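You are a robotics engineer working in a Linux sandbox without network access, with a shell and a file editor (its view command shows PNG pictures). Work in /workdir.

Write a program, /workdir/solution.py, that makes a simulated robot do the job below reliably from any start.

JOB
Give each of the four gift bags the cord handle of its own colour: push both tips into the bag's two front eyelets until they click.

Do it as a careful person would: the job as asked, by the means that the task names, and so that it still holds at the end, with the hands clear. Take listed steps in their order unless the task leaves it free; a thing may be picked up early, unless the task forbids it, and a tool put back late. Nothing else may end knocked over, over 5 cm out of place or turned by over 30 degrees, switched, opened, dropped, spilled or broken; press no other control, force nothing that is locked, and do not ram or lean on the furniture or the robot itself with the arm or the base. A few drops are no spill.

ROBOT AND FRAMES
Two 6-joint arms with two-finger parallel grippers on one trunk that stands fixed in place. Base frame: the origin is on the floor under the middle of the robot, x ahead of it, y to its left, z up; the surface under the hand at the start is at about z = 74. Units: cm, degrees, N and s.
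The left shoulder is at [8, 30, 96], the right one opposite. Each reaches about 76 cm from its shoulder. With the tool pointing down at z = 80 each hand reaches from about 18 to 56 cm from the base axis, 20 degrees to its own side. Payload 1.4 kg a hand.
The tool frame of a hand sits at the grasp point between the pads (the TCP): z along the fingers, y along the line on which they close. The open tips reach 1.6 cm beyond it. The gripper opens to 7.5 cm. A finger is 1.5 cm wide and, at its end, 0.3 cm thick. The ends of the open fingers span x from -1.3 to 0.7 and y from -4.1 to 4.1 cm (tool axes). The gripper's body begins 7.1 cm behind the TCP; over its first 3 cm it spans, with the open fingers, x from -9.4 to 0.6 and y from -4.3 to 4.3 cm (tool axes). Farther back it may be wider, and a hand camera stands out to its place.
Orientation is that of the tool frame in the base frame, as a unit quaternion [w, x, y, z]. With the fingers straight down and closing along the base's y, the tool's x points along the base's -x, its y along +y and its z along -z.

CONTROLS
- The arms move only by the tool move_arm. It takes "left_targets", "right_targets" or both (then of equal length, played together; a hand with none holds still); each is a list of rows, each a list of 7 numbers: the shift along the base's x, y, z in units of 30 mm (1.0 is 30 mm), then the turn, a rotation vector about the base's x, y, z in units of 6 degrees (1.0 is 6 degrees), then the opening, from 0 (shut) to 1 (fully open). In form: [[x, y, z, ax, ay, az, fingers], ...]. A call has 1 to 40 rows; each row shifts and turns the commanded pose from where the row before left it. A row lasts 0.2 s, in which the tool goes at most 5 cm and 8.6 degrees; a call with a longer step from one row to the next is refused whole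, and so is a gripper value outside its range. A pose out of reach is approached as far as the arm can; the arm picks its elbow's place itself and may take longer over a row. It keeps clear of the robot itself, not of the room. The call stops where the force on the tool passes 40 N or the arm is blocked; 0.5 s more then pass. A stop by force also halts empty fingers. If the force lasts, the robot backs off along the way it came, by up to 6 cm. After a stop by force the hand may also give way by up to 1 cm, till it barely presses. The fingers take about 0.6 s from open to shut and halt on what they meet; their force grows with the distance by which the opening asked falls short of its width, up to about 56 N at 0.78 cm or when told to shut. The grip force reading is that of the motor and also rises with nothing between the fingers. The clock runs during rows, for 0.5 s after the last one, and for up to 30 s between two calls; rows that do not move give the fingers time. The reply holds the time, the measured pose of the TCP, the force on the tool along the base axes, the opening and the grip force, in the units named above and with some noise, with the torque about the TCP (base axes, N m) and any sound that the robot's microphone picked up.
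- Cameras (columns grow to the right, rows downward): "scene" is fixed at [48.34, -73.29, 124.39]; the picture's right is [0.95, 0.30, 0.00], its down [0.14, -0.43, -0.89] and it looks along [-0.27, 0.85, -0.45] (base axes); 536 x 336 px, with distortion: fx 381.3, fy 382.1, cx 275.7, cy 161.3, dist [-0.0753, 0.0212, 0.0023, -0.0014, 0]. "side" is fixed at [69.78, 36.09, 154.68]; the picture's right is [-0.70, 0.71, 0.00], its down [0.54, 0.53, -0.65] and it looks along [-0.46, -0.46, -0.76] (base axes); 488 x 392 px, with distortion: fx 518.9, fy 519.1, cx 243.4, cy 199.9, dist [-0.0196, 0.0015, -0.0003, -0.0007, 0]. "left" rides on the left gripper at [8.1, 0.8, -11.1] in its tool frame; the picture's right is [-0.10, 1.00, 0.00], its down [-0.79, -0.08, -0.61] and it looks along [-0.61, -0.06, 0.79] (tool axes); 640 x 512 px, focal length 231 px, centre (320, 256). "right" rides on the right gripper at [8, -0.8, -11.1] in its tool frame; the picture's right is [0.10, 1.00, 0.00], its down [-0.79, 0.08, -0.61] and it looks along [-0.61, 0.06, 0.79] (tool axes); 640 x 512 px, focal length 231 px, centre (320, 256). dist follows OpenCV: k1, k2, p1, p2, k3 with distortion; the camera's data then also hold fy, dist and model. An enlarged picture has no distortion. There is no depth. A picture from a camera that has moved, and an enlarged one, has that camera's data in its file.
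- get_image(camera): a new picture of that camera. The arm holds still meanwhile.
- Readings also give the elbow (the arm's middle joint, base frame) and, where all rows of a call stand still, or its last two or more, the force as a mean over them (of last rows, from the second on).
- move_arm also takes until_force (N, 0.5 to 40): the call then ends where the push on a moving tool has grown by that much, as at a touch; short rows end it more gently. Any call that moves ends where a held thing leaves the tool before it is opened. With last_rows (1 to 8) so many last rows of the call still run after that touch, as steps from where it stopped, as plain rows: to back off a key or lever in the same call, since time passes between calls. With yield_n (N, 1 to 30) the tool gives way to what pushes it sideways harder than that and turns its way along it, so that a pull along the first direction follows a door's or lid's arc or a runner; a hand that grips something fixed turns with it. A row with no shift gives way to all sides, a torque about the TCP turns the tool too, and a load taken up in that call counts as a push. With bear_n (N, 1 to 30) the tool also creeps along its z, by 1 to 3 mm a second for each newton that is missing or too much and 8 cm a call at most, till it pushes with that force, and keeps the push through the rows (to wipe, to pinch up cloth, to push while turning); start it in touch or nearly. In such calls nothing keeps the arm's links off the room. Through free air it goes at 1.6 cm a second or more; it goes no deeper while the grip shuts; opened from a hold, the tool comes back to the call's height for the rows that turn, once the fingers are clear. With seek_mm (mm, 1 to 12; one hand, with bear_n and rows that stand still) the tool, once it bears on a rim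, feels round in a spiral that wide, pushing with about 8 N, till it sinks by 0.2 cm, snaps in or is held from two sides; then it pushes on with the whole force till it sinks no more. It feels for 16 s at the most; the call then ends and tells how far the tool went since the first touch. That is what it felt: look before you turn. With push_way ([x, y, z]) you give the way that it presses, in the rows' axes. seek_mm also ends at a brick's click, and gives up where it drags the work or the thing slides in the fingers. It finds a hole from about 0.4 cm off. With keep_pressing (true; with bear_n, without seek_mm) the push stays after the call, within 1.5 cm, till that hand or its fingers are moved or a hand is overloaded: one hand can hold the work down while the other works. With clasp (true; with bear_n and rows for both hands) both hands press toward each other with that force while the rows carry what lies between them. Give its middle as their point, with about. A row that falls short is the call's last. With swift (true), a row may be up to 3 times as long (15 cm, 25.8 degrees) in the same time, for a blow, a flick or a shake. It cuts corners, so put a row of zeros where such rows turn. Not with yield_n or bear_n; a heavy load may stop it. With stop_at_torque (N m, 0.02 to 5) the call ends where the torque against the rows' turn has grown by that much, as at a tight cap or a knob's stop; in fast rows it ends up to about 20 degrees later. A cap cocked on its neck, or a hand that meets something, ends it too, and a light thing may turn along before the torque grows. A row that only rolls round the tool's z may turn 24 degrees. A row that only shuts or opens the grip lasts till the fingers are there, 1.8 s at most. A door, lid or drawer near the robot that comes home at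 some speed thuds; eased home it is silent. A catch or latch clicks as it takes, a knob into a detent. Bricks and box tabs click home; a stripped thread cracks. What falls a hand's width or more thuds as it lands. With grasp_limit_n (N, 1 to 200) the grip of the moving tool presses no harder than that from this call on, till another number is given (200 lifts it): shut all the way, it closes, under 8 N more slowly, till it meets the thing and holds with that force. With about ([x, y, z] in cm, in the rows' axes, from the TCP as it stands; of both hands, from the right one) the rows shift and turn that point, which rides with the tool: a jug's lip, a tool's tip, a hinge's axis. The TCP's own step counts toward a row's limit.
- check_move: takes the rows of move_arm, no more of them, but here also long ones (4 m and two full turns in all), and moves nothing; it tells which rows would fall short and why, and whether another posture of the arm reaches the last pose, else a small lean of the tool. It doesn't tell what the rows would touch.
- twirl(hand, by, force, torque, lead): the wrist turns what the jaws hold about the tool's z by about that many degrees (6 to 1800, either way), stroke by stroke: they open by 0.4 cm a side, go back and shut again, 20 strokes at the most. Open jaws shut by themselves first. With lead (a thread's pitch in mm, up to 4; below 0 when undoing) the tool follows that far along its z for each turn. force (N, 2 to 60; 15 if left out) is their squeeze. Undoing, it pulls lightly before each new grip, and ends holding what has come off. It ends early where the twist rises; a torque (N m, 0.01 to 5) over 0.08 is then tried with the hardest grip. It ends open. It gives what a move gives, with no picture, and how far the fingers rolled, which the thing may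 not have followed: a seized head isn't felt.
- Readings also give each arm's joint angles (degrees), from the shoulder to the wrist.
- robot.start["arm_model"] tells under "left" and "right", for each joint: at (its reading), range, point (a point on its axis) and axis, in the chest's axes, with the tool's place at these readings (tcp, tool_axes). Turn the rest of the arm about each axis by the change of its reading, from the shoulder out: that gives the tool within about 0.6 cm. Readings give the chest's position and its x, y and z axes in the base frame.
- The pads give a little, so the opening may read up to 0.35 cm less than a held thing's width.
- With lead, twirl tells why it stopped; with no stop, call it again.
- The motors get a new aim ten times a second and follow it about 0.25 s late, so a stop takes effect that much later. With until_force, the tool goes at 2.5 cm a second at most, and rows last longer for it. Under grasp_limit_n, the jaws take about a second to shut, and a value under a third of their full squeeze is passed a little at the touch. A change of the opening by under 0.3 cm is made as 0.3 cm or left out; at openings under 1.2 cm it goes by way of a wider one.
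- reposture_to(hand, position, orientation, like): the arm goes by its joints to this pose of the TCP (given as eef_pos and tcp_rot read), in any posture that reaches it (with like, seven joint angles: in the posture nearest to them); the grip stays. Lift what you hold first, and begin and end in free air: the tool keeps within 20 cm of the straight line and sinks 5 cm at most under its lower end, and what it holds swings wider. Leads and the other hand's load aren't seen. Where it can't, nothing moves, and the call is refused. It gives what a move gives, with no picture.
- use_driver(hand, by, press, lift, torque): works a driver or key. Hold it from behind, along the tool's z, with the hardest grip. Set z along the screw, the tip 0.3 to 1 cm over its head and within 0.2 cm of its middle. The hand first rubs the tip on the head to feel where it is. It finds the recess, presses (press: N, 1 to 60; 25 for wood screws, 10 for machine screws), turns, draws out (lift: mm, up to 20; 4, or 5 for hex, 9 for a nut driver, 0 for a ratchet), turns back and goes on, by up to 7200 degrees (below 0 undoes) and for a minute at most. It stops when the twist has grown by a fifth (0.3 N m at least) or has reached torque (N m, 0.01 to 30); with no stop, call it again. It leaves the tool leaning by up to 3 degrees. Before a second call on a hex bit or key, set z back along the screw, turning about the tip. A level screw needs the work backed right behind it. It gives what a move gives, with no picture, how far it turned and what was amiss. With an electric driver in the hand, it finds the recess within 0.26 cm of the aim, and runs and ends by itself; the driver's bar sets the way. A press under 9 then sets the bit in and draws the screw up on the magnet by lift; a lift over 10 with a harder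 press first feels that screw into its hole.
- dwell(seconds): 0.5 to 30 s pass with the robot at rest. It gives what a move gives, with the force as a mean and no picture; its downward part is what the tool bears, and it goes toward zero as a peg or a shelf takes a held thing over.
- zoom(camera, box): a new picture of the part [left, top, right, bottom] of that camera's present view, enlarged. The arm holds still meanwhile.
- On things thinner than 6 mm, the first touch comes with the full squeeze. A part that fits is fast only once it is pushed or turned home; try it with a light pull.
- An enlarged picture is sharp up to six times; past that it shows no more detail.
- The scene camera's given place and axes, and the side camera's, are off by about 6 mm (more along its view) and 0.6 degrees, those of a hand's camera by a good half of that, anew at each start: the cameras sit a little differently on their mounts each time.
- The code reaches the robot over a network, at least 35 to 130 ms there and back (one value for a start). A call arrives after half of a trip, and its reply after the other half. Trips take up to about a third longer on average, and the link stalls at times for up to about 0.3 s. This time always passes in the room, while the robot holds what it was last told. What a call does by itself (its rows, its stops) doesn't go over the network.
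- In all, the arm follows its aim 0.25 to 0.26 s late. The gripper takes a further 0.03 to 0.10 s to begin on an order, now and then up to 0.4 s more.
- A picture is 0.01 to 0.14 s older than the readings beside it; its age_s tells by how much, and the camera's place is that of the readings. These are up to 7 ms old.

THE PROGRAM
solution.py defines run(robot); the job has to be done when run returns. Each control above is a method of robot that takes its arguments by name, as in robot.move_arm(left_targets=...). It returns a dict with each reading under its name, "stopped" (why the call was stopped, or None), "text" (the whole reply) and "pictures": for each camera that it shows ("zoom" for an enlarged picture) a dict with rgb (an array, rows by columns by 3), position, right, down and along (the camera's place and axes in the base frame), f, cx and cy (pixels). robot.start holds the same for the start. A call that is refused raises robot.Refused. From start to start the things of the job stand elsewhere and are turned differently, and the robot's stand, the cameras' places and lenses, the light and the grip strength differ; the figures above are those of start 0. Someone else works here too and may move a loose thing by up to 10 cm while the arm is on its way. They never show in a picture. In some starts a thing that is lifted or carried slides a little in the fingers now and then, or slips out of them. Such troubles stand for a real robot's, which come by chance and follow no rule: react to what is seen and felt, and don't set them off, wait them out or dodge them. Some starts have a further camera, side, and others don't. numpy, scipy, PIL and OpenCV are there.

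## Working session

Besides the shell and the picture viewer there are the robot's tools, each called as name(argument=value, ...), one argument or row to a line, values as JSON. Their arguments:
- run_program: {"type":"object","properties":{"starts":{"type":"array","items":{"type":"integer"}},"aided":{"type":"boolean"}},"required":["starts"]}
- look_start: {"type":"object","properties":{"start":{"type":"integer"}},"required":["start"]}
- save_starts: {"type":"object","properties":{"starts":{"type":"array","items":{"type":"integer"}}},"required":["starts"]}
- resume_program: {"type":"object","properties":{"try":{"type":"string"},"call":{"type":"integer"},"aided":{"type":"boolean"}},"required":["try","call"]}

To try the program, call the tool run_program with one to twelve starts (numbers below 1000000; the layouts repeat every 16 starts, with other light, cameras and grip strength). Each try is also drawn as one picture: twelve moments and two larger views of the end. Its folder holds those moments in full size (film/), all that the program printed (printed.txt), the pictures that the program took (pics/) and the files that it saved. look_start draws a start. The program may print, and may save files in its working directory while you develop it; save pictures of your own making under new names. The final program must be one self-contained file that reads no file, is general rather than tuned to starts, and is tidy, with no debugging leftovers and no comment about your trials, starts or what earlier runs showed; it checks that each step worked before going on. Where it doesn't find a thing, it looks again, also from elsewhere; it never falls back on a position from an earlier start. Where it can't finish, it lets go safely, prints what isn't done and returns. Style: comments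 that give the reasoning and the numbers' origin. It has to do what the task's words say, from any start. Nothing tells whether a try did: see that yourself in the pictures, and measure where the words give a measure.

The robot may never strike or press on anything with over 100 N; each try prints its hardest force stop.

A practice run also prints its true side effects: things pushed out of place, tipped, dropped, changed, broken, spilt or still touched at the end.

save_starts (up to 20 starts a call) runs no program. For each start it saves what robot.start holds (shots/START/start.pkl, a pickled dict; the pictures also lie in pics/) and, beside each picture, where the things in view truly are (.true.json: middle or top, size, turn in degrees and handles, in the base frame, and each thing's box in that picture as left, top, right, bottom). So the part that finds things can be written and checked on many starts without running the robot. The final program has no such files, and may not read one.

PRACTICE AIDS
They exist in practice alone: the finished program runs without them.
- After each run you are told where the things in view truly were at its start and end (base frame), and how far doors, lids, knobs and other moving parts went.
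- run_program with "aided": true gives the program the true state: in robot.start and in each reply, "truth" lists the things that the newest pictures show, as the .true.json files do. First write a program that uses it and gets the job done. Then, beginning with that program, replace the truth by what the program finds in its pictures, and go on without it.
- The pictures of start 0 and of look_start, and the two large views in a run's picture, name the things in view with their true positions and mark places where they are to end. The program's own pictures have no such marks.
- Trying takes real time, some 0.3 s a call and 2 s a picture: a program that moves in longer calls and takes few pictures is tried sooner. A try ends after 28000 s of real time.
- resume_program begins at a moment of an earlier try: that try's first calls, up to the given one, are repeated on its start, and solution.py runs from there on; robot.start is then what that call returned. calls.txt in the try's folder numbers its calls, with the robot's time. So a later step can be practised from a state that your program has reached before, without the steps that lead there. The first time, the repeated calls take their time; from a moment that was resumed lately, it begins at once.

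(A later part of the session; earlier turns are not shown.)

run_program(
  starts=[2,3,4,5],
  aided=true,
)

```text
start 2: the program ran to its end; ended at 477 s after 311 calls; force stops 1, the hardest at 40 N; side effects: none; picture: runs/019_start2/film.png
truly, at the start (base frame, cm): red cord handle middle [34.7, -4.2, 74.3]; red handle tip middle [41.3, -2.2, 74.6], turned -94.0 degrees; red handle tip middle [40.9, -7.2, 74.6], turned -94.0 degrees; yellow cord handle middle [30.5, 21.8, 74.3]; yellow handle tip middle [37.3, 22.9, 74.6], turned -102.0 degrees; yellow handle tip middle [36.3, 18.0, 74.6], turned -102.0 degrees; blue cord handle middle [33.2, -25.7, 74.3]; blue handle tip middle [37.1, -20.0, 74.6], turned -55.0 degrees; blue handle tip middle [39.9, -24.1, 74.6], turned -55.0 degrees; green cord handle middle [33.9, 7.5, 74.3]; green handle tip middle [40.8, 6.6, 74.6], turned -119.0 degrees; green handle tip middle [38.4, 2.3, 74.6], turned -119.0 degrees; feed plate middle [47.5, 36.5, 75.3], turned 0.0 degrees
truly, at the end (base frame, cm): red cord handle middle [42.9, 20.0, 81.3]; red handle tip middle [46.3, 17.4, 85.3], turned 89.0 degrees; red handle tip middle [46.3, 22.4, 85.3], turned -90.0 degrees; yellow cord handle middle [42.9, 7.6, 81.2]; yellow handle tip middle [46.3, 9.8, 85.3], turned -90.0 degrees; yellow handle tip middle [46.2, 4.8, 85.3], turned 93.0 degrees; blue cord handle middle [42.9, -5.2, 81.3]; blue handle tip middle [46.3, -7.8, 85.3], turned 90.0 degrees; blue handle tip middle [46.3, -2.8, 85.3], turned -90.0 degrees; green cord handle middle [42.9, -18.1, 81.2]; green handle tip middle [46.3, -15.4, 85.3], turned -85.0 degrees; green handle tip middle [46.3, -20.4, 85.3], turned -90.0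 degrees; bridge middle [39.5, 44.2, 74.6], turned -90.0 degrees; feed plate middle [47.5, 36.5, 75.3], turned 0.0 degrees; side cheek middle [55.0, 45.0, 78.1], turned -90.0 degrees
the left arm didn't get through its move; looking again
done {'red': [1, 0], 'yellow': [1, 0], 'green': [0, 1], 'blue': [1, 0]} clock 477.0

start 3: the program ran to its end; ended at 415 s after 263 calls; force stops 0; side effects: none; picture: runs/019_start3/film.png
truly, at the start (base frame, cm): red cord handle middle [36.6, -6.1, 74.3]; red handle tip middle [43.5, -7.0, 74.6], turned -118.0 degrees; red handle tip middle [41.1, -11.4, 74.6], turned -118.0 degrees; yellow cord handle middle [31.1, 19.0, 74.1]; yellow handle tip middle [37.5, 21.6, 74.6], turned -90.0 degrees; yellow handle tip middle [37.5, 16.6, 74.6], turned -90.0 degrees; blue cord handle middle [34.0, -17.3, 74.3]; blue handle tip middle [40.5, -15.0, 74.6], turned -91.0 degrees; blue handle tip middle [40.4, -20.0, 74.6], turned -91.0 degrees; green cord handle middle [38.9, 4.3, 74.3]; green handle tip middle [44.2, 8.7, 74.6], turned -72.0 degrees; green handle tip middle [45.8, 3.9, 74.6], turned -72.0 degrees
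truly, at the end (base frame, cm): red cord handle middle [47.9, 20.0, 81.3]; red handle tip middle [51.3, 17.4, 85.4], turned 90.0 degrees; red handle tip middle [51.3, 22.4, 85.3], turned -90.0 degrees; yellow cord handle middle [47.9, 7.4, 81.2]; yellow handle tip middle [51.2, 4.8, 85.3], turned 89.0 degrees; yellow handle tip middle [51.3, 9.8, 85.3], turned -88.0 degrees; blue cord handle middle [48.0, -5.6, 81.2]; blue handle tip middle [51.3, -2.8, 85.3], turned 89.0 degrees; blue handle tip middle [51.3, -7.8, 85.3], turned -90.0 degrees; green cord handle middle [47.9, -17.8, 81.3]; green handle tip middle [51.3, -20.4, 85.3], turned 90.0 degrees; green handle tip middle [51.3, -15.4, 85.3], turned -90.0 degrees; bridge middle [44.5, 44.2, 74.6], turned -90.0 degrees; bridge middle [44.5, 49.8, 74.6], turned -90.0 degrees; bearing block middle [42.3, 56.8, 75.3], turned -90.0 degrees; feed plate middle [52.5, 36.5, 75.3], turned 0.0 degrees
done {'red': [1, 0], 'yellow': [1, 0], 'green': [1, 0], 'blue': [0, 1]} clock 414.9

start 4: the program ran to its end; ended at 469 s after 291 calls; force stops 0; side effects: none; picture: runs/019_start4/film.png
truly, at the start (base frame, cm): red cord handle middle [32.4, -3.3, 74.3]; red handle tip middle [38.0, 0.8, 74.6], turned -74.0 degrees; red handle tip middle [39.3, -4.0, 74.6], turned -74.0 degrees; yellow cord handle middle [41.1, 24.5, 74.3]; yellow handle tip middle [47.9, 23.3, 74.6], turned -120.0 degrees; yellow handle tip middle [45.4, 19.0, 74.6], turned -120.0 degrees; blue cord handle middle [35.9, -18.4, 74.3]; blue handle tip middle [42.8, -17.9, 74.6], turned -107.0 degrees; blue handle tip middle [41.3, -22.7, 74.6], turned -107.0 degrees; green cord handle middle [41.5, 2.2, 74.3];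 green handle tip middle [46.3, 2.4, 74.6], turned -80.0 degrees; green handle tip middle [47.2, -2.5, 74.6], turned -80.0 degrees
truly, at the end (base frame, cm): red cord handle middle [47.9, 20.0, 81.2]; red handle tip middle [51.3, 17.4, 85.3], turned 90.0 degrees; red handle tip middle [51.2, 22.4, 85.3], turned -90.0 degrees; yellow cord handle middle [47.9, 7.5, 81.3]; yellow handle tip middle [51.3, 4.8, 85.3], turned 90.0 degrees; yellow handle tip middle [51.2, 9.8, 85.3], turned -91.0 degrees; blue cord handle middle [48.1, -5.1, 81.1]; blue handle tip middle [51.3, -2.8, 85.3], turned -90.0 degrees; blue handle tip middle [51.3, -7.8, 85.2], turned 78.0 degrees; green cord handle middle [48.1, -18.4, 81.3]; green handle tip middle [51.3, -20.4, 85.3], turned -90.0 degrees; green handle tip middle [51.3, -15.4, 85.3], turned 91.0 degrees; bridge middle [44.5, 44.2, 74.6], turned -90.0 degrees; bridge middle [44.5, 49.8, 74.6], turned -90.0 degrees; bearing block middle [42.3, 56.8, 75.3], turned -90.0 degrees; feed plate middle [52.5, 36.5, 75.3], turned 0.0 degrees
the green tip no longer lies where it was seen; looking again
done {'red': [1, 0], 'yellow': [1, 0], 'green': [0, 1], 'blue': [1, 0]} clock 468.8

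start 5: the program ran to its end; ended at 322 s after 211 calls; force stops 1, the hardest at 56 N; side effects: none; picture: runs/019_start5/film.png
truly, at the start (base frame, cm): red cord handle middle [29.1, -7.2, 74.3]; red handle tip middle [35.7, -5.1, 74.6], turned -94.0 degrees; red handle tip middle [35.4, -10.1, 74.6], turned -94.0 degrees; yellow cord handle middle [35.2, 20.9, 74.3]; yellow handle tip middle [41.9, 19.0, 74.6], turned -127.0 degrees; yellow handle tip middle [38.9, 15.0, 74.6], turned -127.0 degrees; blue cord handle middle [30.1, -24.7, 74.3]; blue handle tip middle [35.7, -20.6, 74.6], turned -75.0 degrees; blue handle tip middle [37.0, -25.4, 74.6], turned -75.0 degrees; green cord handle middle [32.1, 5.5, 74.3]; green handle tip middle [38.1, 9.0, 74.6], turned -80.0 degrees; green handle tip middle [38.9, 4.1, 74.6], turned -80.0 degrees; feed plate middle [47.5, 31.5, 75.3], turned 0.0 degrees; bridge middle [39.5, 39.2, 74.6], turned -90.0 degrees
truly, at the end (base frame, cm): red cord handle middle [43.0, 14.6, 81.2]; red handle tip middle [46.3, 17.4, 85.3], turned 88.0 degrees; red handle tip middle [46.3, 12.4, 85.3], turned -90.0 degrees; yellow cord handle middle [42.9, 2.5, 81.2]; yellow handle tip middle [46.3, -0.2, 85.3], turned 89.0 degrees; yellow handle tip middle [46.3, 4.8, 85.3], turned -90.0 degrees; blue cord handle middle [30.2, -24.6, 74.3]; blue handle tip middle [35.7, -20.6, 74.6], turned -75.0 degrees; blue handle tip middle [37.2, -25.3, 74.6], turned -75.0 degrees; green cord handle middle [43.0, -23.2, 81.1]; green handle tip middle [46.3, -20.4, 85.2], turned 96.0 degrees; green handle tip middle [46.3, -25.4, 85.3], turned -90.0 degrees; bridge middle [39.5, 39.2, 74.6], turned -90.0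 degrees; bridge middle [39.5, 44.8, 74.6], turned -90.0 degrees; feed plate middle [47.5, 31.5, 75.3], turned 0.0 degrees; side cheek middle [55.0, 40.0, 78.1], turned -90.0 degrees
the right arm didn't get through its move; looking again
the right arm didn't get through its move; looking again
EXC ValueError('matmul: Input operand 1 has a mismatch in its core dimension 0, with gufunc signature (n?,k),(k,m?)->(n?,m?) (size 0 is different from 4)')
done {'red': [0, 1], 'yellow': [1, 0], 'green': [0, 1], 'blue': []} clock 322.2
```

```bash
cd /workdir && wc -l dev/sol.py && sed -n 1,420p dev/sol.py
```

```text
1009 dev/sol.py
"""Give each of the four gift bags the cord handle of its own colour.

The arms read their pose several degrees wrong, so everything is measured in the
hand cameras against the emblems and eyelets printed on the bags. Poses are 4x4
matrices in the rack frame: origin on the table in the plane of the bags' faces,
x into the bags, y to the robot's left, z up. Units are cm, degrees and N.
A tip's frame lies in the middle of its barrel, with x toward the pin.
"""
import cv2
import numpy as np
from numpy.linalg import inv, norm
from scipy.optimize import least_squares
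from scipy.spatial.transform import Rotation

# Middle and half width of each colour's range of hue. The table's wood has 17,
# so the ranges of red (2) and yellow (40) end half way to that.
HUES = {"red": (-10, 19.5), "yellow": (46, 17), "green": (120, 48), "blue": (220, 45)}
COLOURS = list(HUES)
NOTE = lambda *a: None

# A bag's face as measured in rectified pictures: (y, z) from the bag's middle
# on the table. The emblem is a slightly squat ring around eight dots.
EYE_HEIGHT, EYE_PROUD, HOLE_RADIUS = 11.3, 0.065, 0.35
EYES = np.array([[-2.5, EYE_HEIGHT], [2.5, EYE_HEIGHT]])
EMBLEM, RING_RADIUS, DOT_RADIUS, SQUAT = np.array([0, 6.33]), 2.55, 0.45, 0.973
DOTS = EMBLEM + 1.36 * np.array([[np.cos(a), SQUAT * np.sin(a)] for a in np.arange(8) * np.pi / 4])
BAG_TOP = 13.3
RAIL_FRONT, RAIL_TOP = -3.6, 3.2  # the wooden foot and clamp that hold the bags

# A tip, measured in enlarged pictures: rings (x, radius) of its barrel, which
# ends in a cone toward the cord, and the x of the pin's point.
BARREL_RADIUS, PIN_END = 0.6, 2.2
BARREL = np.array([[x, r * np.cos(a), r * np.sin(a)] for x, r in ((1.2, 0.59), (-0.75, 0.59), (-1.2, 0.3))
                   for a in np.arange(20) * np.pi / 10])


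# ------------------------------------------------------------------ geometry

def shift(x=0.0, y=0.0, z=0.0):
    pose = np.eye(4)
    pose[:3, 3] = x, y, z
    return pose


def turn(axis, degrees):
    pose = np.eye(4)
    pose[:3, :3] = Rotation.from_euler(axis, degrees, degrees=True).as_matrix()
    return pose


def make_pose(position, axes):
    """Pose from a position and the three axes, made exactly square."""
    pose = shift(*position)
    pose[:3, :3] = Rotation.from_matrix(np.transpose(axes)).as_matrix()
    return pose


def place(pose, points):
    return np.asarray(points) @ pose[:3, :3].T + pose[:3, 3]


def between(start, end):
    """Shift and rotation vector (degrees) that lead from start to end; takes stacks."""
    spin = end[..., :3, :3] @ np.swapaxes(start[..., :3, :3], -1, -2)
    spin = Rotation.from_matrix(spin).as_rotvec(degrees=True)
    return np.concatenate([end[..., :3, 3] - start[..., :3, 3], spin], -1)


def heading(pose):
    return np.degrees(np.arctan2(pose[1, 0], pose[0, 0]))


def pointing(tilt):
    """Fingers down and closing along y, their ends swung forward by tilt."""
    return turn("y", 180 - tilt)


class Chain:
    """Kinematics of one arm in the base frame, from the robot's own arm model."""

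    def __init__(self, start, hand):
        model = start["arm_model"][hand]
        chest = make_pose(start["chest position"], start["chest axes"])
        self.used = [i for i, (low, high) in enumerate(model["range"]) if high > low]
        self.zero = np.array(model["at"])[self.used]
        self.low, self.high = np.array(model["range"], float)[self.used].T
        self.points = place(chest, np.array(model["point"])[self.used])
        axes = np.array(model["axis"])[self.used] @ chest[:3, :3].T
        self.axes = axes / norm(axes, axis=1, keepdims=True)
        self.tool = chest @ make_pose(model["tcp"], model["tool_axes"])
        self.twists = np.zeros((6, 4, 4))
        for twist, point, axis in zip(self.twists, self.points, self.axes):
            twist[:3, :3] = np.cross(np.eye(3), axis)
            twist[:3, 3] = np.cross(point, axis)

    def links(self, q):
        angle = np.radians(q - self.zero)[..., None, None]
        steps = np.eye(4) + np.sin(angle) * self.twists + (1 - np.cos(angle)) * (self.twists @ self.twists)
        for i in range(1, 6):
            steps[..., i, :, :] = steps[..., i - 1, :, :] @ steps[..., i, :, :]
        return steps

    def pose(self, q):
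        return self.links(q)[..., 5, :, :] @ self.tool

    def jacobian(self, q):
        """Shift (cm) and turn (degrees) of the tool for a degree of each joint."""
        links = self.links(q)
        axes = np.einsum("...jab,jb->...ja", links[..., :3, :3], self.axes)
        points = np.einsum("...jab,jb->...ja", links[..., :3, :3], self.points) + links[..., :3, 3]
        tcp = (links[..., 5:, :, :] @ self.tool)[..., :3, 3]
        return np.swapaxes(np.concatenate([np.radians(np.cross(axes, tcp - points)), axes], -1), -1, -2)

    def solve(self, goal, q):
        """Joint angles for a pose (or a stack of them), and what is left of the way."""
        q = np.broadcast_to(q, goal.shape[:-2] + (6,))
        weight = np.array([1, 1, 1, 0.3, 0.3, 0.3])  # a degree moves the hand's length by 0.3 cm
        for _ in range(40):
            miss = between(self.pose(q), goal) * weight
            if np.abs(miss).max() < 1e-3:
                break
            jac = self.jacobian(q) * weight[:, None]
            step = np.linalg.solve(np.swapaxes(jac, -1, -2) @ jac + 1e-4 * np.eye(6),
                                   np.swapaxes(jac, -1, -2) @ miss[..., None])[..., 0]
            step *= 20 / np.maximum(20, np.abs(step).max(-1, keepdims=True))
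            q = np.clip(q + step, self.low, self.high)
        return q, norm(miss, axis=-1)


# ------------------------------------------------------------------ pictures

class View:
    """A picture of a hand camera, with that camera's pose in the rack frame."""

    def __init__(self, picture, pose=None):
        self.rgb = cv2.GaussianBlur(np.asarray(picture["rgb"])[:, :, :3].astype(np.float32), (0, 0), 0.5)
        self.f = picture["f"]
        self.centre = np.array([picture["cx"], picture["cy"]]) - 0.5
        self.pose = pose

    def project(self, points):
        local = (np.asarray(points) - self.pose[:3, 3]) @ self.pose[:3, :3]
        return local[..., :2] / np.maximum(local[..., 2:], 0.5) * self.f + self.centre

    def onto(self, pixel, axis, level):
        """Where the pixel's ray meets the plane on which that coordinate has this level."""
        ray = self.pose[:3, :3] @ np.append((pixel - self.centre) / self.f, 1)
        return self.pose[:3, 3] + ray * (level - self.pose[axis, 3]) / ray[axis]

    def sample(self, image, points):
        uv = self.project(points).astype(np.float32)
        return cv2.remap(image, uv[..., 0], uv[..., 1], cv2.INTER_LINEAR)

    def pixel_size(self, point):
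        return norm(np.asarray(point) - self.pose[:3, 3]) / self.f


def paleness(rgb):
    """1 for white, grey or black, near 0 for a strong colour, whatever the light."""
    high, low = rgb.max(2), rgb.min(2)
    return 1 - (high - low) / (high + 12)


def ramp(distance, width):
    """Soft step from 0 to 1 around distance 0."""
    return 0.5 + 0.5 * np.tanh(0.85 * distance / width)


def tint(rgb, colour):
    """Per pixel, from 0 to 1: how surely it has this colour."""
    middle, half = HUES[colour]
    gap = np.abs((cv2.cvtColor(rgb, cv2.COLOR_RGB2HSV)[..., 0] - middle + 180) % 360 - 180)
    return ramp(half - gap, 2.5) * ramp(0.76 - paleness(rgb), 0.05)


def face_grid(at, half, step):
    """Points of the plane of the faces in a square around at = (y, z)."""
    offsets = np.arange(-round(half / step), round(half / step) + 1) * step
    y, z = np.meshgrid(at[0] + offsets, at[1] + offsets)
    return np.stack([0 * y, y, z], -1)


def face_print(points, blur):
    """The pale marks of a bag's face at these points."""
    def radius(middle, squat):
        return np.hypot(points[..., 1] - middle[0], (points[..., 2] - middle[1]) / squat)
    ring = radius(EMBLEM, SQUAT) - RING_RADIUS
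    marks = ramp(0.05 - ring, blur) - ramp(-0.05 - ring, blur)
    marks += sum(ramp(DOT_RADIUS - radius(dot, SQUAT), blur) for dot in DOTS)
    marks += sum(ramp(HOLE_RADIUS - radius(eye, 1), blur) for eye in EYES)
    return marks.astype(np.float32)


def match_mark(view, pale, bag_y, at, half, reach, step):
    """Look for the part of the print around at within reach: its correlation and pixel."""
    blur = max(0.04, step, 0.9 * view.pixel_size([0, bag_y + at[0], at[1]]))
    seen = view.sample(pale, face_grid(at, half + reach, step) + [0, bag_y, 0])
    score = cv2.matchTemplate(seen, face_print(face_grid(at, half, step), blur), cv2.TM_CCOEFF_NORMED)
    row, col = np.unravel_index(score.argmax(), score.shape)
    if not (0 < row < len(score) - 1 and 0 < col < len(score) - 1):
        return 0, None
    peak = [index + 0.5 * (a - c) / min(a - 2 * b + c, -1e-9) - len(score) // 2 for index, (a, b, c) in
            ((col, score[row, col - 1:col + 2]), (row, score[row - 1:row + 2, col]))]
    return score[row, col], view.project([0, bag_y + at[0] + peak[0] * step, at[1] + peak[1] * step])


def search_emblems(view):
    """Emblems anywhere on upright planes near the expected one: {colour: (score, x, pixel)}."""
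    step, half = 0.2, 2.8
    pale, found = paleness(view.rgb), {}
    emblem = face_print(face_grid(EMBLEM, half, step), 0.25)
    y, z = np.meshgrid(np.arange(-55, 55, step), np.arange(-4, 18, step))
    inner = (slice(len(emblem) // 2, -(len(emblem) // 2)),) * 2
    for x in np.arange(-14.0, 14):
        points = np.stack([x + 0 * y, y, z], -1)
        score = cv2.matchTemplate(view.sample(pale, points), emblem, cv2.TM_CCOEFF_NORMED)
        paint = cv2.blur(view.sample(view.rgb, points), emblem.shape)[inner]
        for colour in COLOURS:
            own = score * (tint(paint, colour) > 0.5)
            best = np.unravel_index(own.argmax(), own.shape)
            if own[best] > found.get(colour, (0.6,))[0]:
                found[colour] = own[best], x, view.project(points[inner][best])
    return found


class Rack:
    """A running estimate of where the bags stand and how wrong the arms' readings are.

    The state holds the faces' x, the table's z and the rack's yaw in the base
    frame, each bag's y, and six joint offsets for each arm. A picture also gets
    offsets of its own, for what changes with posture and load.
    """
    OWN_SPREAD = np.array([0.25, 0.25, 0.3, 0.45, 0.45, 0.45])

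    def __init__(self):
        self.state = np.r_[50, 74, 0, np.zeros(16)]  # mid-reach and the table height of the task text
        self.certainty = np.diag(1 / np.r_[10, 1, 2, [40] * 4, [2.5] * 12])
        self.known = set()

    def frame(self, state=None):
        state = self.state if state is None else state
        return shift(state[0], 0, state[1]) @ turn("z", state[2]) @ shift(y=state[3:7].mean())

    def bag_y(self, colour):
        return self.state[3 + COLOURS.index(colour)] - self.state[3:7].mean()

    def eyelet(self, colour, side):
        return np.array([-EYE_PROUD, self.bag_y(colour) + EYES[side, 0], EYE_HEIGHT])

    def spot_bags(self, view):
        """First guesses for bags not yet known; returns the colours that this picture shows."""
        found, camera = search_emblems(view), self.frame() @ view.pose
        if found and not self.known:
            self.state[0] += np.median([x for _, x, _ in found.values()])
        for colour in set(found) - self.known:
            view.pose = inv(self.frame()) @ camera
            self.state[3 + COLOURS.index(colour)] += view.onto(found[colour][2], 0, 0)[1] - self.bag_y(colour)
        view.pose = inv(self.frame()) @ camera
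        return set(found)

    def fit(self, arm, view, marks, spread):
        """Least squares of state and the picture's own offsets; sets the view's pose."""
        bags, spots, pixels = (np.array(column) for column in zip(*marks))

        def misses(x):
            view.pose = inv(self.frame(x)) @ arm.chain.pose(arm.q + x[arm.slot] + x[-6:]) @ arm.mount
            return view.project(spots + np.outer(x[3 + bags] - x[3:7].mean(), [0, 1, 0])) - pixels

        def residuals(x):
            return np.r_[(misses(x) * weight[:, None]).ravel() / spread,
                         self.certainty @ (x[:-6] - self.state), x[-6:] / self.OWN_SPREAD]

        x, weight = np.r_[self.state, np.zeros(6)], np.ones(len(bags))
        for _ in range(3):  # marks that a cord or finger half hides lose their weight
            result = least_squares(residuals, x, method="lm", xtol=1e-4)
            x = result.x
            off = norm(misses(x), axis=1) / spread
            weight = 1 / (1 + (off / 2) ** 2)
        return x, result.jac, off

    def locate(self, arm, view, reach):
        """Refine the view's pose on the bags' print and learn from it. False if that fails."""
        bags = self.known if len(self.known) == len(COLOURS) else self.known | self.spot_bags(view)
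        guess, x, pale = view.pose, self.state, paleness(view.rgb)
        # (middle, half size, height over the face, least correlation) of what is looked for
        emblem = [(EMBLEM, 2.7, 0, 0.55)]
        details = [(dot, 0.7, 0, 0.78) for dot in DOTS] + [(eye, 0.55, EYE_PROUD, 0.75) for eye in EYES]
        for parts, span, step, spread in [(emblem, reach, 0.1, 1.0)] + [(details, 0.4, 0.05, 0.25)] * 2:
            marks = []
            for bag in sorted(map(COLOURS.index, bags)):
                for at, half, proud, least in parts:
                    score, pixel = match_mark(view, pale, x[3 + bag] - x[3:7].mean(), at, half, span, step)
                    if score > least:
                        marks.append((bag, [-proud, *at], pixel))
            if marks:
                x, jac, off = self.fit(arm, view, marks, spread)
        if len(marks) < 6 or np.mean(off < 2) < 0.7 or np.abs(x[-6:] / self.OWN_SPREAD).max() > 6:
            view.pose = guess
            return False
        self.state, arm.own = x[:-6], x[-6:]
        self.certainty = np.linalg.cholesky(inv(inv(jac.T @ jac)[:-6, :-6])).T
        counts = np.bincount([bag for bag, _, _ in marks])
        self.known |= {COLOURS[bag] for bag in np.flatnonzero(counts >= 6)}
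        NOTE('marks', len(marks), round(float(np.median(off) * spread), 2), arm.own)
        return True


# ------------------------------------------------------------------ tips

def lying(x, y, yaw):
    return shift(x, y, BARREL_RADIUS) @ turn("z", yaw)


def outside(view, points, pixels):
    """How many pixels each of pixels lies outside the outline of a convex body."""
    corners = view.project(points)
    corners = corners[cv2.convexHull(corners.astype(np.float32), returnPoints=False)[:, 0]]
    normals = (np.roll(corners, -1, 0) - corners)[:, ::-1] * [1, -1]
    normals /= norm(normals, axis=1, keepdims=True)
    return (pixels @ normals.T - (corners * normals).sum(1)).max(1)


def fit_barrel(view, own, trust, pose_of, x, spread):
    """Fit the barrel's outline to the tint own. pose_of(x) is its pose; x starts as given
    and is held there with that spread. Returns x and the share of the outline that disagrees."""
    x = start = np.r_[x, 0.0]  # the last number is how many pixels the tint bleeds outward
    size = view.pixel_size(pose_of(x[:-1])[:3, 3])
    stub = np.array([[x, r * np.cos(a), r * np.sin(a)] for x, r in ((-1.2, 0.28), (-2.2, 0.45))
                     for a in np.arange(8) * np.pi / 4])
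    for band in (0.6, 0.3, 0.2):  # cm on each side of the outline that count, narrowing as it settles
        corners = view.project(place(pose_of(x[:-1]), BARREL))
        low = np.maximum(corners.min(0) - band / size, 0).astype(int)
        high = np.minimum(corners.max(0) + band / size + 1, own.shape[::-1]).astype(int)
        stride = max(1, int(band / size / 5))
        pixels = np.mgrid[low[0]:high[0]:stride, low[1]:high[1]:stride].reshape(2, -1).T
        if len(pixels) < 30:
            return x[:-1], 1.0
        gap = outside(view, place(pose_of(x[:-1]), BARREL), pixels)
        cord = (gap > -0.05 / size) & (outside(view, place(pose_of(x[:-1]), stub), pixels) < 0)
        pixels = pixels[(np.abs(gap) < band / size) & ~cord]
        seen, weight = own[pixels[:, 1], pixels[:, 0]], trust[pixels[:, 1], pixels[:, 0]]
        if weight.sum() < 20:
            return x[:-1], 1.0

        def wrong(x, blur=max(0.7, band / size / 4)):
            return (ramp(x[-1] - outside(view, place(pose_of(x[:-1]), BARREL), pixels), blur) - seen) * weight

        gain = 60 / np.sqrt(len(pixels))  # the outline counts as much, however many pixels it has
        x = least_squares(lambda x: np.r_[gain * wrong(x), (x - start) / np.r_[spread, 0.5]], x, method="lm", xtol=1e-4).x
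    return x[:-1], np.sum(np.abs(wrong(x)) > 0.5) / weight.sum()


def tints(view, colour):
    """The colour's tint, and how far each pixel can be trusted: another handle may hide this one."""
    own = tint(view.rgb, colour)
    if colour == "yellow":  # so much brighter than table and fingers that it bleeds a pixel into them
        own = cv2.erode(own, np.ones((3, 3)))
    others = np.max([tint(view.rgb, other) for other in COLOURS if other != colour], 0)
    return own, 1 - cv2.morphologyEx(others, cv2.MORPH_OPEN, np.ones((3, 3)))


def find_tips(view, colour, points, inside):
    """Tips of this colour among a grid of points, 0.1 cm apart at the height of a lying tip's axis."""
    own, trust = tints(view, colour)
    marked = cv2.dilate(own, np.ones((3, 3))) - paleness(view.rgb)  # high on the cord, low on the pin

    def along(tip, xs, image, y=0):
        return view.sample(image, place(tip, [[[x, y, 0] for x in xs]])).mean()

    def fills(tip):
        xs = np.linspace(-1, 1, 7)
        return 2 * along(tip, xs, own) - along(tip, xs, own, 1) - along(tip, xs, own, -1)

    def forward(tip):
        xs = np.linspace(1.8, 2.4, 4)
        return along(tip, -xs, marked) - along(tip, xs, marked)

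    # A disc as wide as the barrel is filled by it, and by well under two thirds by a cord.
    disc = cv2.getStructuringElement(cv2.MORPH_ELLIPSE, (13, 13)).astype(np.float32)
    filled = cv2.filter2D(view.sample(own, points), -1, disc / disc.sum()) * inside
    tips = []
    for _ in range(8):
        peak = np.unravel_index(filled.argmax(), filled.shape)
        if filled[peak] < 0.6:
            break
        near = norm(points - points[peak], axis=-1) < 1.8
        middle = points[near & (filled > 0.85 * filled[peak])].mean(0)[:2]
        filled[near] = 0
        x = np.r_[middle, max(range(0, 180, 20), key=lambda yaw: fills(lying(*middle, yaw)))]
        for _ in range(2):
            x[2] += 180 * (forward(lying(*x)) < 0)
            x, wrong = fit_barrel(view, own, trust, lambda x: lying(*x), x, [2, 2, 90])
        tip = lying(*x)
        NOTE('cand', colour, x, round(float(wrong), 2), round(float(forward(tip)), 2))
        if wrong < 0.25 and forward(tip) > 0.4 and all(norm(tip[:3, 3] - t[:3, 3]) > 1 for t in tips):
            tips.append(tip)
    return tips


def measure_held(view, held):
    """The pose of a tip in the fingers, from an enlarged picture against the wall; None if it isn't there.

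    Seen from behind, the barrel shows the ring where its cone begins, whose size gives
    the distance, and the top of its front rim, which gives the pitch.
    """
    light = cv2.GaussianBlur(np.log(view.rgb + 10), (0, 0), 1.2)
    wall = np.median(view.sample(light, [[[0, 0, z] for z in np.linspace(-2.5, -1, 9)]])[0], 0)
    top, flank = np.arange(-35, 36, 5), np.arange(110, 156, 5)  # between the fingers; beside the cord

    def edge(poses, x, angles, outline):
        """From 0 to 1 for each pose: how well a step in colour runs along this arc."""
        a = np.radians(angles)
        inner, outer = (view.sample(light, np.swapaxes(poses @ [x + 0 * a, r * np.sin(a), r * np.cos(a), 1 + 0 * a], 1, 2)[..., :3])
                        for r in (0.57, 0.62))
        step = norm(outer - inner, axis=-1)
        if outline:
            step = np.maximum(0, norm(inner - wall, axis=-1) - norm(outer - wall, axis=-1)) / (1 + norm(outer - wall, axis=-1)) ** 2
        return (step / (step + 0.3)).mean(1)

    def ring(poses):
```

```bash
cd /workdir && cat dev/wrap.py; cat tmp/nv.sh; ls runs | tail -12; ls runs/019_start5
```

```text
"""dev wrapper: logs calls and notes, adds truth snapshots when aided"""
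import sys,pickle,traceback,importlib
import numpy as np
sys.path.insert(0,'/workdir/dev')
np.set_printoptions(precision=2,suppress=True,linewidth=250)
import sol
class Spy:
    def __init__(s,robot): s.r=robot; s.start=robot.start; s.Refused=robot.Refused; s.n=0; s.log=[]; s.f=open('notes.txt','w'); s.aided='truth' in robot.start; s.clock=0; s.inhand=[]
    def __getattr__(s,name):
        def call(**k):
            r=getattr(s.r,name)(**k); s.n+=1; s.clock=r.get('clock',s.clock)
            extra=[l for l in r['text'].split('\n') if not l.startswith(('left_','right_','left joints','right joints','chest','clock','taken')) and 'times; it has' not in l and 'so far' not in l]
            if extra or r['stopped']: s.note('>>',extra,r['stopped'])
            s.last=r
            s.log.append((name,k,{a:b for a,b in r.items() if a!='pictures'}))
            return r
        return call
    def truth(s,r):
        t=r['truth']; t=t['things'] if isinstance(t,dict) else t
        return [(a['name'].split()[0],np.array(a['centre']),a.get('yaw',0)+90,a['tilt']) for a in t if a['name'].endswith('handle tip')]
    def note(s,*a):
        if a[0]=='cand': return
        if a[0]=='scan': a=a[:3]+(' '.join(c[0]+':'+','.join('(%.1f %.1f %.0f)'%tuple(t) for t in T) for c,T in a[3].items()),)
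        if a[0]=='inhand':
            _,view,held,colour,arm=a
            s.inhand.append(dict(rgb=view.rgb.astype(np.uint8),f=view.f,centre=view.centre,pose=view.pose.copy(),held=held.copy(),colour=colour,hand=arm.hand,n=s.n,width=arm.width,tool=arm.pose()))
            pickle.dump(s.inhand,open('inhand.pkl','wb')); return
        if a[0]=='snap' and s.aided:
            if a[1] in ('laid','released','trouble'): s.get_image(camera='scene')
            c=s.job.colour
            a=a+tuple(f'| {p-s.org} {y:.0f} {t:.0f}' for n,p,y,t in s.truth(s.last) if n==c)
        print(s.n,*[round(float(x),2) if isinstance(x,float) else x for x in a],file=s.f,flush=True)
def run(robot,body=None):
    spy=Spy(robot); sol.NOTE=spy.note
    if spy.aided:
        LAY=pickle.load(open('/workdir/tmp/lay.pkl','rb')); T=spy.truth(robot.start)
        n=min(LAY,key=lambda n:sum(min(np.hypot(y-p[1],x-p[0]) for y,x,_ in LAY[n][2][c]) for c,p,_,_ in T))
        spy.org=np.array([LAY[n][0],LAY[n][1],74])
    init=sol.Job.__init__; step=sol.Job.advance
    def i2(j,r): init(j,r); spy.job=j; j.colour=None
    def s2(j,c): j.colour=c; return step(j,c)
    sol.Job.__init__=i2; sol.Job.advance=s2
    try: (body or sol.run)(spy)
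    except Exception as e: spy.note('EXC',traceback.format_exc()[-700:]); print('EXC',repr(e))
    finally: sol.Job.__init__=init; sol.Job.advance=step
    print('done',spy.job.done,'clock',spy.clock)
    pickle.dump(spy.log,open('log.pkl','wb'))
#!/bin/bash
# usage: nv.sh run from to [all]
f=/workdir/runs/$1/notes.txt
if [ -n "$4" ]; then awk -v a=$2 -v b=$3 '$1>=a && $1<=b' $f | grep -v " marks " | sed 's/  */ /g; s/\[ /\[/g' | cut -c1-190
else awk -v a=$2 -v b=$3 '$1>=a && $1<=b' $f | grep -v -E " (marks|move|servo|mount|shut) " | grep -v -E "snap (push|contact|standoff|hang|released)" | sed 's/  */ /g; s/\[ /\[/g' | cut -c1-200; fi
015_start1
015_start2
016_start0
017_start0
018_start0
018_start1
018_start2
018_start3
019_start2
019_start3
019_start4
019_start5
calls.txt
film
film.png
inhand.pkl
log.pkl
notes.txt
pics
printed.txt
solution.py
```

```bash
cd /workdir && sed -n 420,720p dev/sol.py
```

```text
    def ring(poses):
        return (edge(poses, 0, top, False) + edge(poses, 0, np.r_[flank, -flank], True)) / 2

    def rim(poses):
        return edge(poses, 1.95, top, True)

    back = held @ shift(-0.75)
    ray = place(inv(back), view.pose[:3, 3])
    for span in (1, 0.15, 0.15):
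        slides = np.tile(np.eye(4), (41 * 121, 1, 1))
        far, high = np.mgrid[-1:1:41j, -0.6:0.6:121j].reshape(2, -1)
        slides[:, :3, 3] = np.outer(far * span ** 0.5, ray / norm(ray)) + np.outer(high * span, [0, 0, 1])
        for score, moves in ((ring, slides), (ring, [shift(y=y) for y in np.linspace(-0.1, 0.1, 21)]),
                             (rim, [turn("y", a) for a in np.linspace(-20, 20, 161) * span]),
                             (rim, [turn("z", a) for a in np.linspace(-4, 4, 33)])):
            back = (back @ moves)[score(back @ moves).argmax()]
    NOTE('held', between(np.eye(4), inv(held) @ back @ shift(0.75)), float(ring(back[None])[0]), float(rim(back[None])[0]))
    return back @ shift(0.75) if ring(back[None]) > 0.55 and rim(back[None]) > 0.45 else None


def find_fingers(view):
    """Pixels of the two open fingertips in an enlarged picture with a pale background."""
    grey = view.rgb.mean(2).astype(np.uint8)
    _, parts = cv2.connectedComponents(cv2.threshold(grey, 0, 1, cv2.THRESH_BINARY_INV + cv2.THRESH_OTSU)[1])
    ends = []
    for half in np.array_split(np.arange(parts.shape[1]), 2):
        finger = np.bincount(parts[-1, half], weights=parts[-1, half] > 0).argmax()  # it enters from below
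        rows, cols = np.nonzero(parts == finger)
        ends.append([cols[rows < rows.min() + 8].mean(), rows.min() - 0.5])
    return np.array(ends)


# ------------------------------------------------------------------ arms

class Trouble(Exception):
    """A step did not work; the hand lets go safely and the job looks again."""


# The corners of the open fingertips that the hand camera sees (tool frame).
FINGERTIPS = np.array([[0.53, -3.92, 1.61], [0.53, 3.92, 1.61]])
# Outline of the half-open gripper from the task text, and the camera on its stalk.
HAND = np.array([[x, side * y, z] for side in (-1, 1) for x, y, z in np.r_[
    np.linspace((-0.5, 1.5, 1.6), (-9.4, 4.3, -7.1), 8), [(-9.4, 4.3, -10.1), (0.6, 4.3, -7.1), (10, 2.5, -10)]]])
# The robot keeps a hand's camera before or above these faces of its body (base frame, found with check_move).
BODY_FRONT, BODY_TOP = 19.0, 86.0


def pose_reading(reply, hand):
    w, x, y, z = reply[hand + "_tcp_rot"]
    return make_pose(reply[hand + "_eef_pos"], Rotation.from_quat([x, y, z, w]).as_matrix().T)


class Arm:
    """One arm, moved in the rack frame with its soft, sticky joints allowed for."""
    # Measured with small steps and pushes, shoulder to wrist: the degrees that a joint
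    # stays behind its aim, those that it hangs to one side, and its stiffness in N m/rad.
    FRICTION = np.array([0.4, 1.05, 0.85, 1.05, 0.65, 0.85])
    SAG = np.array([-0.2, 0.2, 0.15, 0.05, -0.25, -0.15])
    STIFFNESS = np.array([80, 80, 80, 10, 10, 10])

    def __init__(self, robot, rack, hand):
        self.robot, self.rack, self.hand = robot, rack, hand
        self.side = 1 if hand == "left" else -1
        self.slot = slice(7, 13) if hand == "left" else slice(13, 19)
        self.chain = Chain(robot.start, hand)
        picture = robot.start["pictures"][hand]
        camera = make_pose(picture["position"], [picture["right"], picture["down"], picture["along"]])
        self.mount = inv(pose_reading(robot.start, hand)) @ camera
        self.focal = picture["f"]
        self.size = np.array(np.shape(picture["rgb"])[1::-1])
        self.friction, self.sag = self.FRICTION.copy(), self.SAG.copy()
        self.own, self.opening, self.located, self.parked, self.clicked = np.zeros(6), 1.0, False, False, False
        self.held = None  # the pose of a tip in the tool frame
        self.read(robot.start)
        self.aim = self.q

    def read(self, reply):
        angles = np.array(reply[self.hand + "_joint angles"])[self.chain.used]
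        self.q = self.chain.solve(pose_reading(reply, self.hand), angles)[0]  # finer than the angles read
        self.width = reply[self.hand + "_gripper_width"]
        self.force = np.array(reply[self.hand + "_wrist_force"])
        self.clicked |= any(sound in reply["text"].partition("heard")[2] for sound in ("snap", "click"))

    def offsets(self):
        return self.rack.state[self.slot] + self.own

    def pose(self):
        return inv(self.rack.frame()) @ self.chain.pose(self.q + self.offsets())

    def solve(self, goal):
        """Joint readings at which the tool is truly at goal, and how far that falls short."""
        q, miss = self.chain.solve(self.rack.frame() @ goal, self.chain.zero)
        return q - self.offsets(), miss

    def strain(self, goals):
        """0 for poses in easy reach, over 1 too near a joint's end, a straight elbow or the robot's body."""
        q, miss = self.solve(goals)
        room = np.minimum(q - self.chain.low - [0, 0, 15, 0, 0, 0], self.chain.high - q).min(-1)
        camera = (self.chain.pose(q) @ self.mount)[..., :3, 3]
        clear = np.maximum(camera[..., 0] - BODY_FRONT, camera[..., 2] - BODY_TOP)
        return miss / 2 + np.maximum(0, 15 - room) / 10 + np.maximum(0, 2.5 - clear) / 1.5

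    def play(self, rows):
        for first in range(0, len(rows), 40):
            reply = self.robot.move_arm(**{self.hand + "_targets": [
                [*map(float, row), self.opening] for row in rows[first:first + 40]]})
            self.read(reply)
            if reply["stopped"] or "out of reach" in reply["text"]:
                self.aim = self.q  # the robot goes on from where it stopped
                raise Trouble(f"the {self.hand} arm didn't get through its move")

    def drive(self, aim, step):
        """Ease the command to these joint angles: the TCP in a line, its turn as the joints give it."""
        def path(shares):
            poses = self.chain.pose(self.aim + np.outer(shares, aim - self.aim))
            poses[:, :3, 3] = poses[0, :3, 3] + np.outer(shares, poses[-1, :3, 3] - poses[0, :3, 3])
            return between(poses[:-1], poses[1:])

        tenths = path(np.linspace(0, 1, 11))
        rows = 10 * max(norm(tenths[:, :3], axis=1).max() / step, norm(tenths[:, 3:], axis=1).max() / 8)
        steps = path((1 - np.cos(np.linspace(0, np.pi, int(rows * np.pi / 2) + 3))) / 2)
        self.parked = False
        self.play(np.r_[steps / [3, 3, 3, 6, 6, 6], np.zeros((1, 6))])
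        self.aim = aim

    def point_rates(self, q, point):
        """How far (cm, rack frame) a degree of each joint shifts a point given in the tool frame."""
        jac, lever = self.chain.jacobian(q), self.chain.pose(q)[:3, :3] @ point
        return self.rack.frame()[:3, :3].T @ (jac[:3] + np.cross(np.radians(jac[3:].T), lever).T)

    def move(self, goal, step=4.0, push=None):
        """Go to a pose. push = (N along the rack's x, point in the tool frame) aims as far beyond as that needs."""
        q, miss = self.solve(goal)
        if miss > 1:
            raise Trouble(f"the {self.hand} arm can't reach")
        way = np.clip((q - self.q) / 0.12, -1, 1)
        aim = q + way * self.friction - self.sag
        if push:
            torque = push[0] * np.degrees(self.point_rates(q, push[1])[0]) / 100
            aim += np.degrees(torque / self.STIFFNESS)
        near = norm(between(self.pose(), goal)[:3]) < 8  # on a longer way a joint may turn round
        self.drive(aim, step)
        short = q - self.q
        NOTE('move', self.hand, goal[:3, 3], between(self.pose(), goal), short, way, self.force)
        if push is None and near and goal[2, 3] > 2:
            # In free air what is left over tells how this joint's friction and sag differ.
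            short = np.clip(short, -1.5, 1.5)
            self.friction = np.clip(self.friction + 0.25 * short * way, 0.1, 2)
            self.sag -= 0.35 * short * np.abs(way)

    def nudge(self, point, step):
        """Shift a point of the tool frame by step = (y, z) with the wrist alone.

        Every joint starts with a jerk of about 0.3 degrees: 2 mm at the shoulder, under 1 mm here.
        """
        wrist, aim = slice(3, 5), self.aim.copy()
        change = np.linalg.solve(self.point_rates(self.q, point)[1:, wrist], step)
        rest = (self.q - self.sag)[wrist]
        lag = np.maximum(self.friction[wrist], np.sign(change) * (aim[wrist] - rest))
        aim[wrist] = np.where(np.abs(change) > 0.15, rest + change + np.sign(change) * lag, aim[wrist])
        self.drive(aim, 1)

    def grip(self, opening):
        self.opening = opening
        self.play(np.zeros((2, 6)))

    def park(self):
        if not self.parked:
            self.opening = 1.0
            self.move(inv(self.rack.frame()) @ shift(27, 38 * self.side, 101) @ pointing(0))
            self.parked = True

    def look(self):
        """A picture with its pose; view.located tells whether the bags' print confirmed that."""
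        view = View(self.robot.get_image(camera=self.hand)["pictures"][self.hand], self.pose() @ self.mount)
        view.located = self.rack.locate(self, view, 1.5 if self.located else 4.5)
        self.located |= view.located
        return view

    def zoom(self, point, half):
        """An enlarged picture of half cm around a point of the tool frame; its pose is in that frame."""
        local = place(inv(self.mount), point)
        size = np.array([1, 0.8]) * max(108, 2 * half * self.focal / local[2])  # 108 px give six times
        corner = np.clip(self.size / 2 + self.focal * local[:2] / local[2] - size / 2, 0, self.size - size)
        box = [int(value) for value in np.r_[corner, corner + size]]
        return View(self.robot.zoom(camera=self.hand, box=box)["pictures"]["zoom"], self.mount)

    def measure_mount(self):
        """Find how the camera sits on the hand from the open fingertips, seen against the wall."""
        for y, yaw, tilt in ((20, 0, 50), (10, -15, 55), (25, -10, 62)):
            self.move(inv(self.rack.frame()) @ shift(37, y * self.side, 100) @ turn("z", yaw * self.side) @ pointing(tilt))
            view = self.zoom([0, 0, 0], 5.6)
            ends = find_fingers(view)

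            def misses(offset):
                view.pose = shift(*offset) @ self.mount
                return (view.project(FINGERTIPS) - ends).ravel()

            fit = least_squares(misses, np.zeros(3))
            NOTE('mount', fit.x, fit.fun)
            if norm(fit.x) < 1.6 and np.abs(fit.fun).max() < 4:  # it is some millimetres off, not more
                self.mount = shift(*fit.x) @ self.mount
                return


# ------------------------------------------------------------------ the job

def holding(tilt, backward=False):
    """The tool's pose in the frame of a tip that it grips across the barrel.

    The fingertips' lowest corner is then just on the table, so the pads cover as
    much of the barrel as they can, and they end 0.5 cm short of its front.
    """
    lean = pointing(tilt)
    corner = place(lean, [0.53, 0, 1.61])
    return turn("z", 180 * backward) @ shift(*([-0.15, 0, -BARREL_RADIUS - 0.08] - corner)) @ lean


class Job:
    CORD = 21.0          # between the barrels
    HANG = 24.5          # from the held barrel down to the pin of the hanging one
    READY = 0.33         # opening that leaves 0.6 cm on each side of a barrel
    TILTS = (40, 35, 45)  # keep the gripper's body off the bag and the camera off the table
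    SHOWN = shift(-3.8, 0, 4.2) @ turn("y", -24)  # from there the camera sees the tip over the bags
    GRID = np.stack(np.broadcast_arrays(*np.meshgrid(np.arange(-30, RAIL_FRONT, 0.1), np.arange(-48, 48, 0.1)),
                                        BARREL_RADIUS), -1)

    def __init__(self, robot):
        self.rack = Rack()
        self.arms = [Arm(robot, self.rack, hand) for hand in ("left", "right")]
        self.tips = {colour: [] for colour in COLOURS}  # those lying on the table
        self.cover = {colour: np.zeros(self.GRID.shape[:2], bool) for colour in COLOURS}
        self.done = {colour: [] for colour in COLOURS}  # sides whose tip has clicked in
        self.setbacks = dict.fromkeys(COLOURS, 0)

    def use(self, arm):
        for other in self.arms:
            if other is not arm:
                other.park()
        return arm

    # ---- looking

    def find_rack(self):
        for arm in self.arms:
            self.use(arm).measure_mount()
            for count, (y, yaw) in enumerate(((12, 0), (2, 0), (24, 0), (0, -20), (30, 20))):
                if count >= 2 and arm.located and len(self.rack.known) == len(COLOURS):
                    break
                arm.move(inv(self.rack.frame()) @ shift(36, y * arm.side, 94) @ turn("z", yaw * arm.side) @ pointing(30))
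                arm.look()
            if arm.located and len(self.rack.known) == len(COLOURS):
                self.scan(13 * arm.side)

    def scan(self, y, x=-13):
        """Look down on the table around y and renew what is known of that part."""
        goal = shift(x, y, 17.5) @ pointing(10)
        arm = min(self.arms, key=lambda arm: arm.strain(goal) + 0.3 * arm.parked)
        self.use(arm).opening = 1.0
        arm.move(goal)
        view = arm.look()

        def in_view(points, margin):
            """Inside the picture, above the fingers in it, and seen steeply enough."""
            u, v = np.moveaxis(view.project(points), -1, 0)
            ray = points - view.pose[:3, 3]
            fingers = view.project(place(arm.pose(), FINGERTIPS))[:, 1].min()
            return ((u > margin) & (u < arm.size[0] - margin) & (v > margin) & (v < fingers)
                    & (norm(ray[..., :2], axis=-1) < -1.15 * ray[..., 2]))

        inside = in_view(self.GRID, 12)
        for colour in COLOURS:
            found = find_tips(view, colour, self.GRID, inside) if len(self.done[colour]) < 2 else []
            kept = [tip for tip in self.tips[colour] if not in_view(tip[:3, 3], 20)
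                    and all(norm(tip[:3, 3] - new[:3, 3]) > 1.5 for new in found)]
            self.tips[colour] = (found + kept)[:2 - len(self.done[colour])]
            self.cover[colour][inside] = view.sample(tints(view, colour)[0], self.GRID)[inside] > 0.5
        NOTE('scan', y, view.located, {c: [np.r_[t[:2, 3], heading(t)] for t in self.tips[c]] for c in COLOURS})

    def search(self, colour):
        """Look for the handle from more and more places until a tip of it is in view."""
        near = self.rack.bag_y(colour) if self.done[colour] else 0
        for x in (-13, -19):
            for y in sorted((-28, -14, 0, 14, 28), key=lambda y: abs(y - near)):
                if not self.tips[colour]:
                    self.scan(y, x=x)

    # ---- planning

    def crowding(self, points, colours):
        """Share of the points (last but one axis) that cords or tips of these colours lie on."""
        cover = np.any([self.cover[colour] for colour in colours], 0)
        cell = np.round((points - self.GRID[0, 0]) / 0.1).astype(int)
        return cover[cell[..., 1].clip(0, len(cover) - 1), cell[..., 0].clip(0, cover.shape[1] - 1)].mean(-1)

    def nearness(self, hands):
        """0 where the hand keeps 1 cm from rail, bags and fitted tips; 1 where it would touch."""
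        x, y, z = np.moveaxis(HAND @ np.swapaxes(hands[..., :3, :3], -1, -2) + hands[..., None, :3, 3], -1, 0)
        gaps = [np.maximum(RAIL_FRONT - x, z - RAIL_TOP) + 0.5, np.maximum(-x, z - BAG_TOP)]
        for colour in COLOURS:
            for side in self.done[colour]:
```

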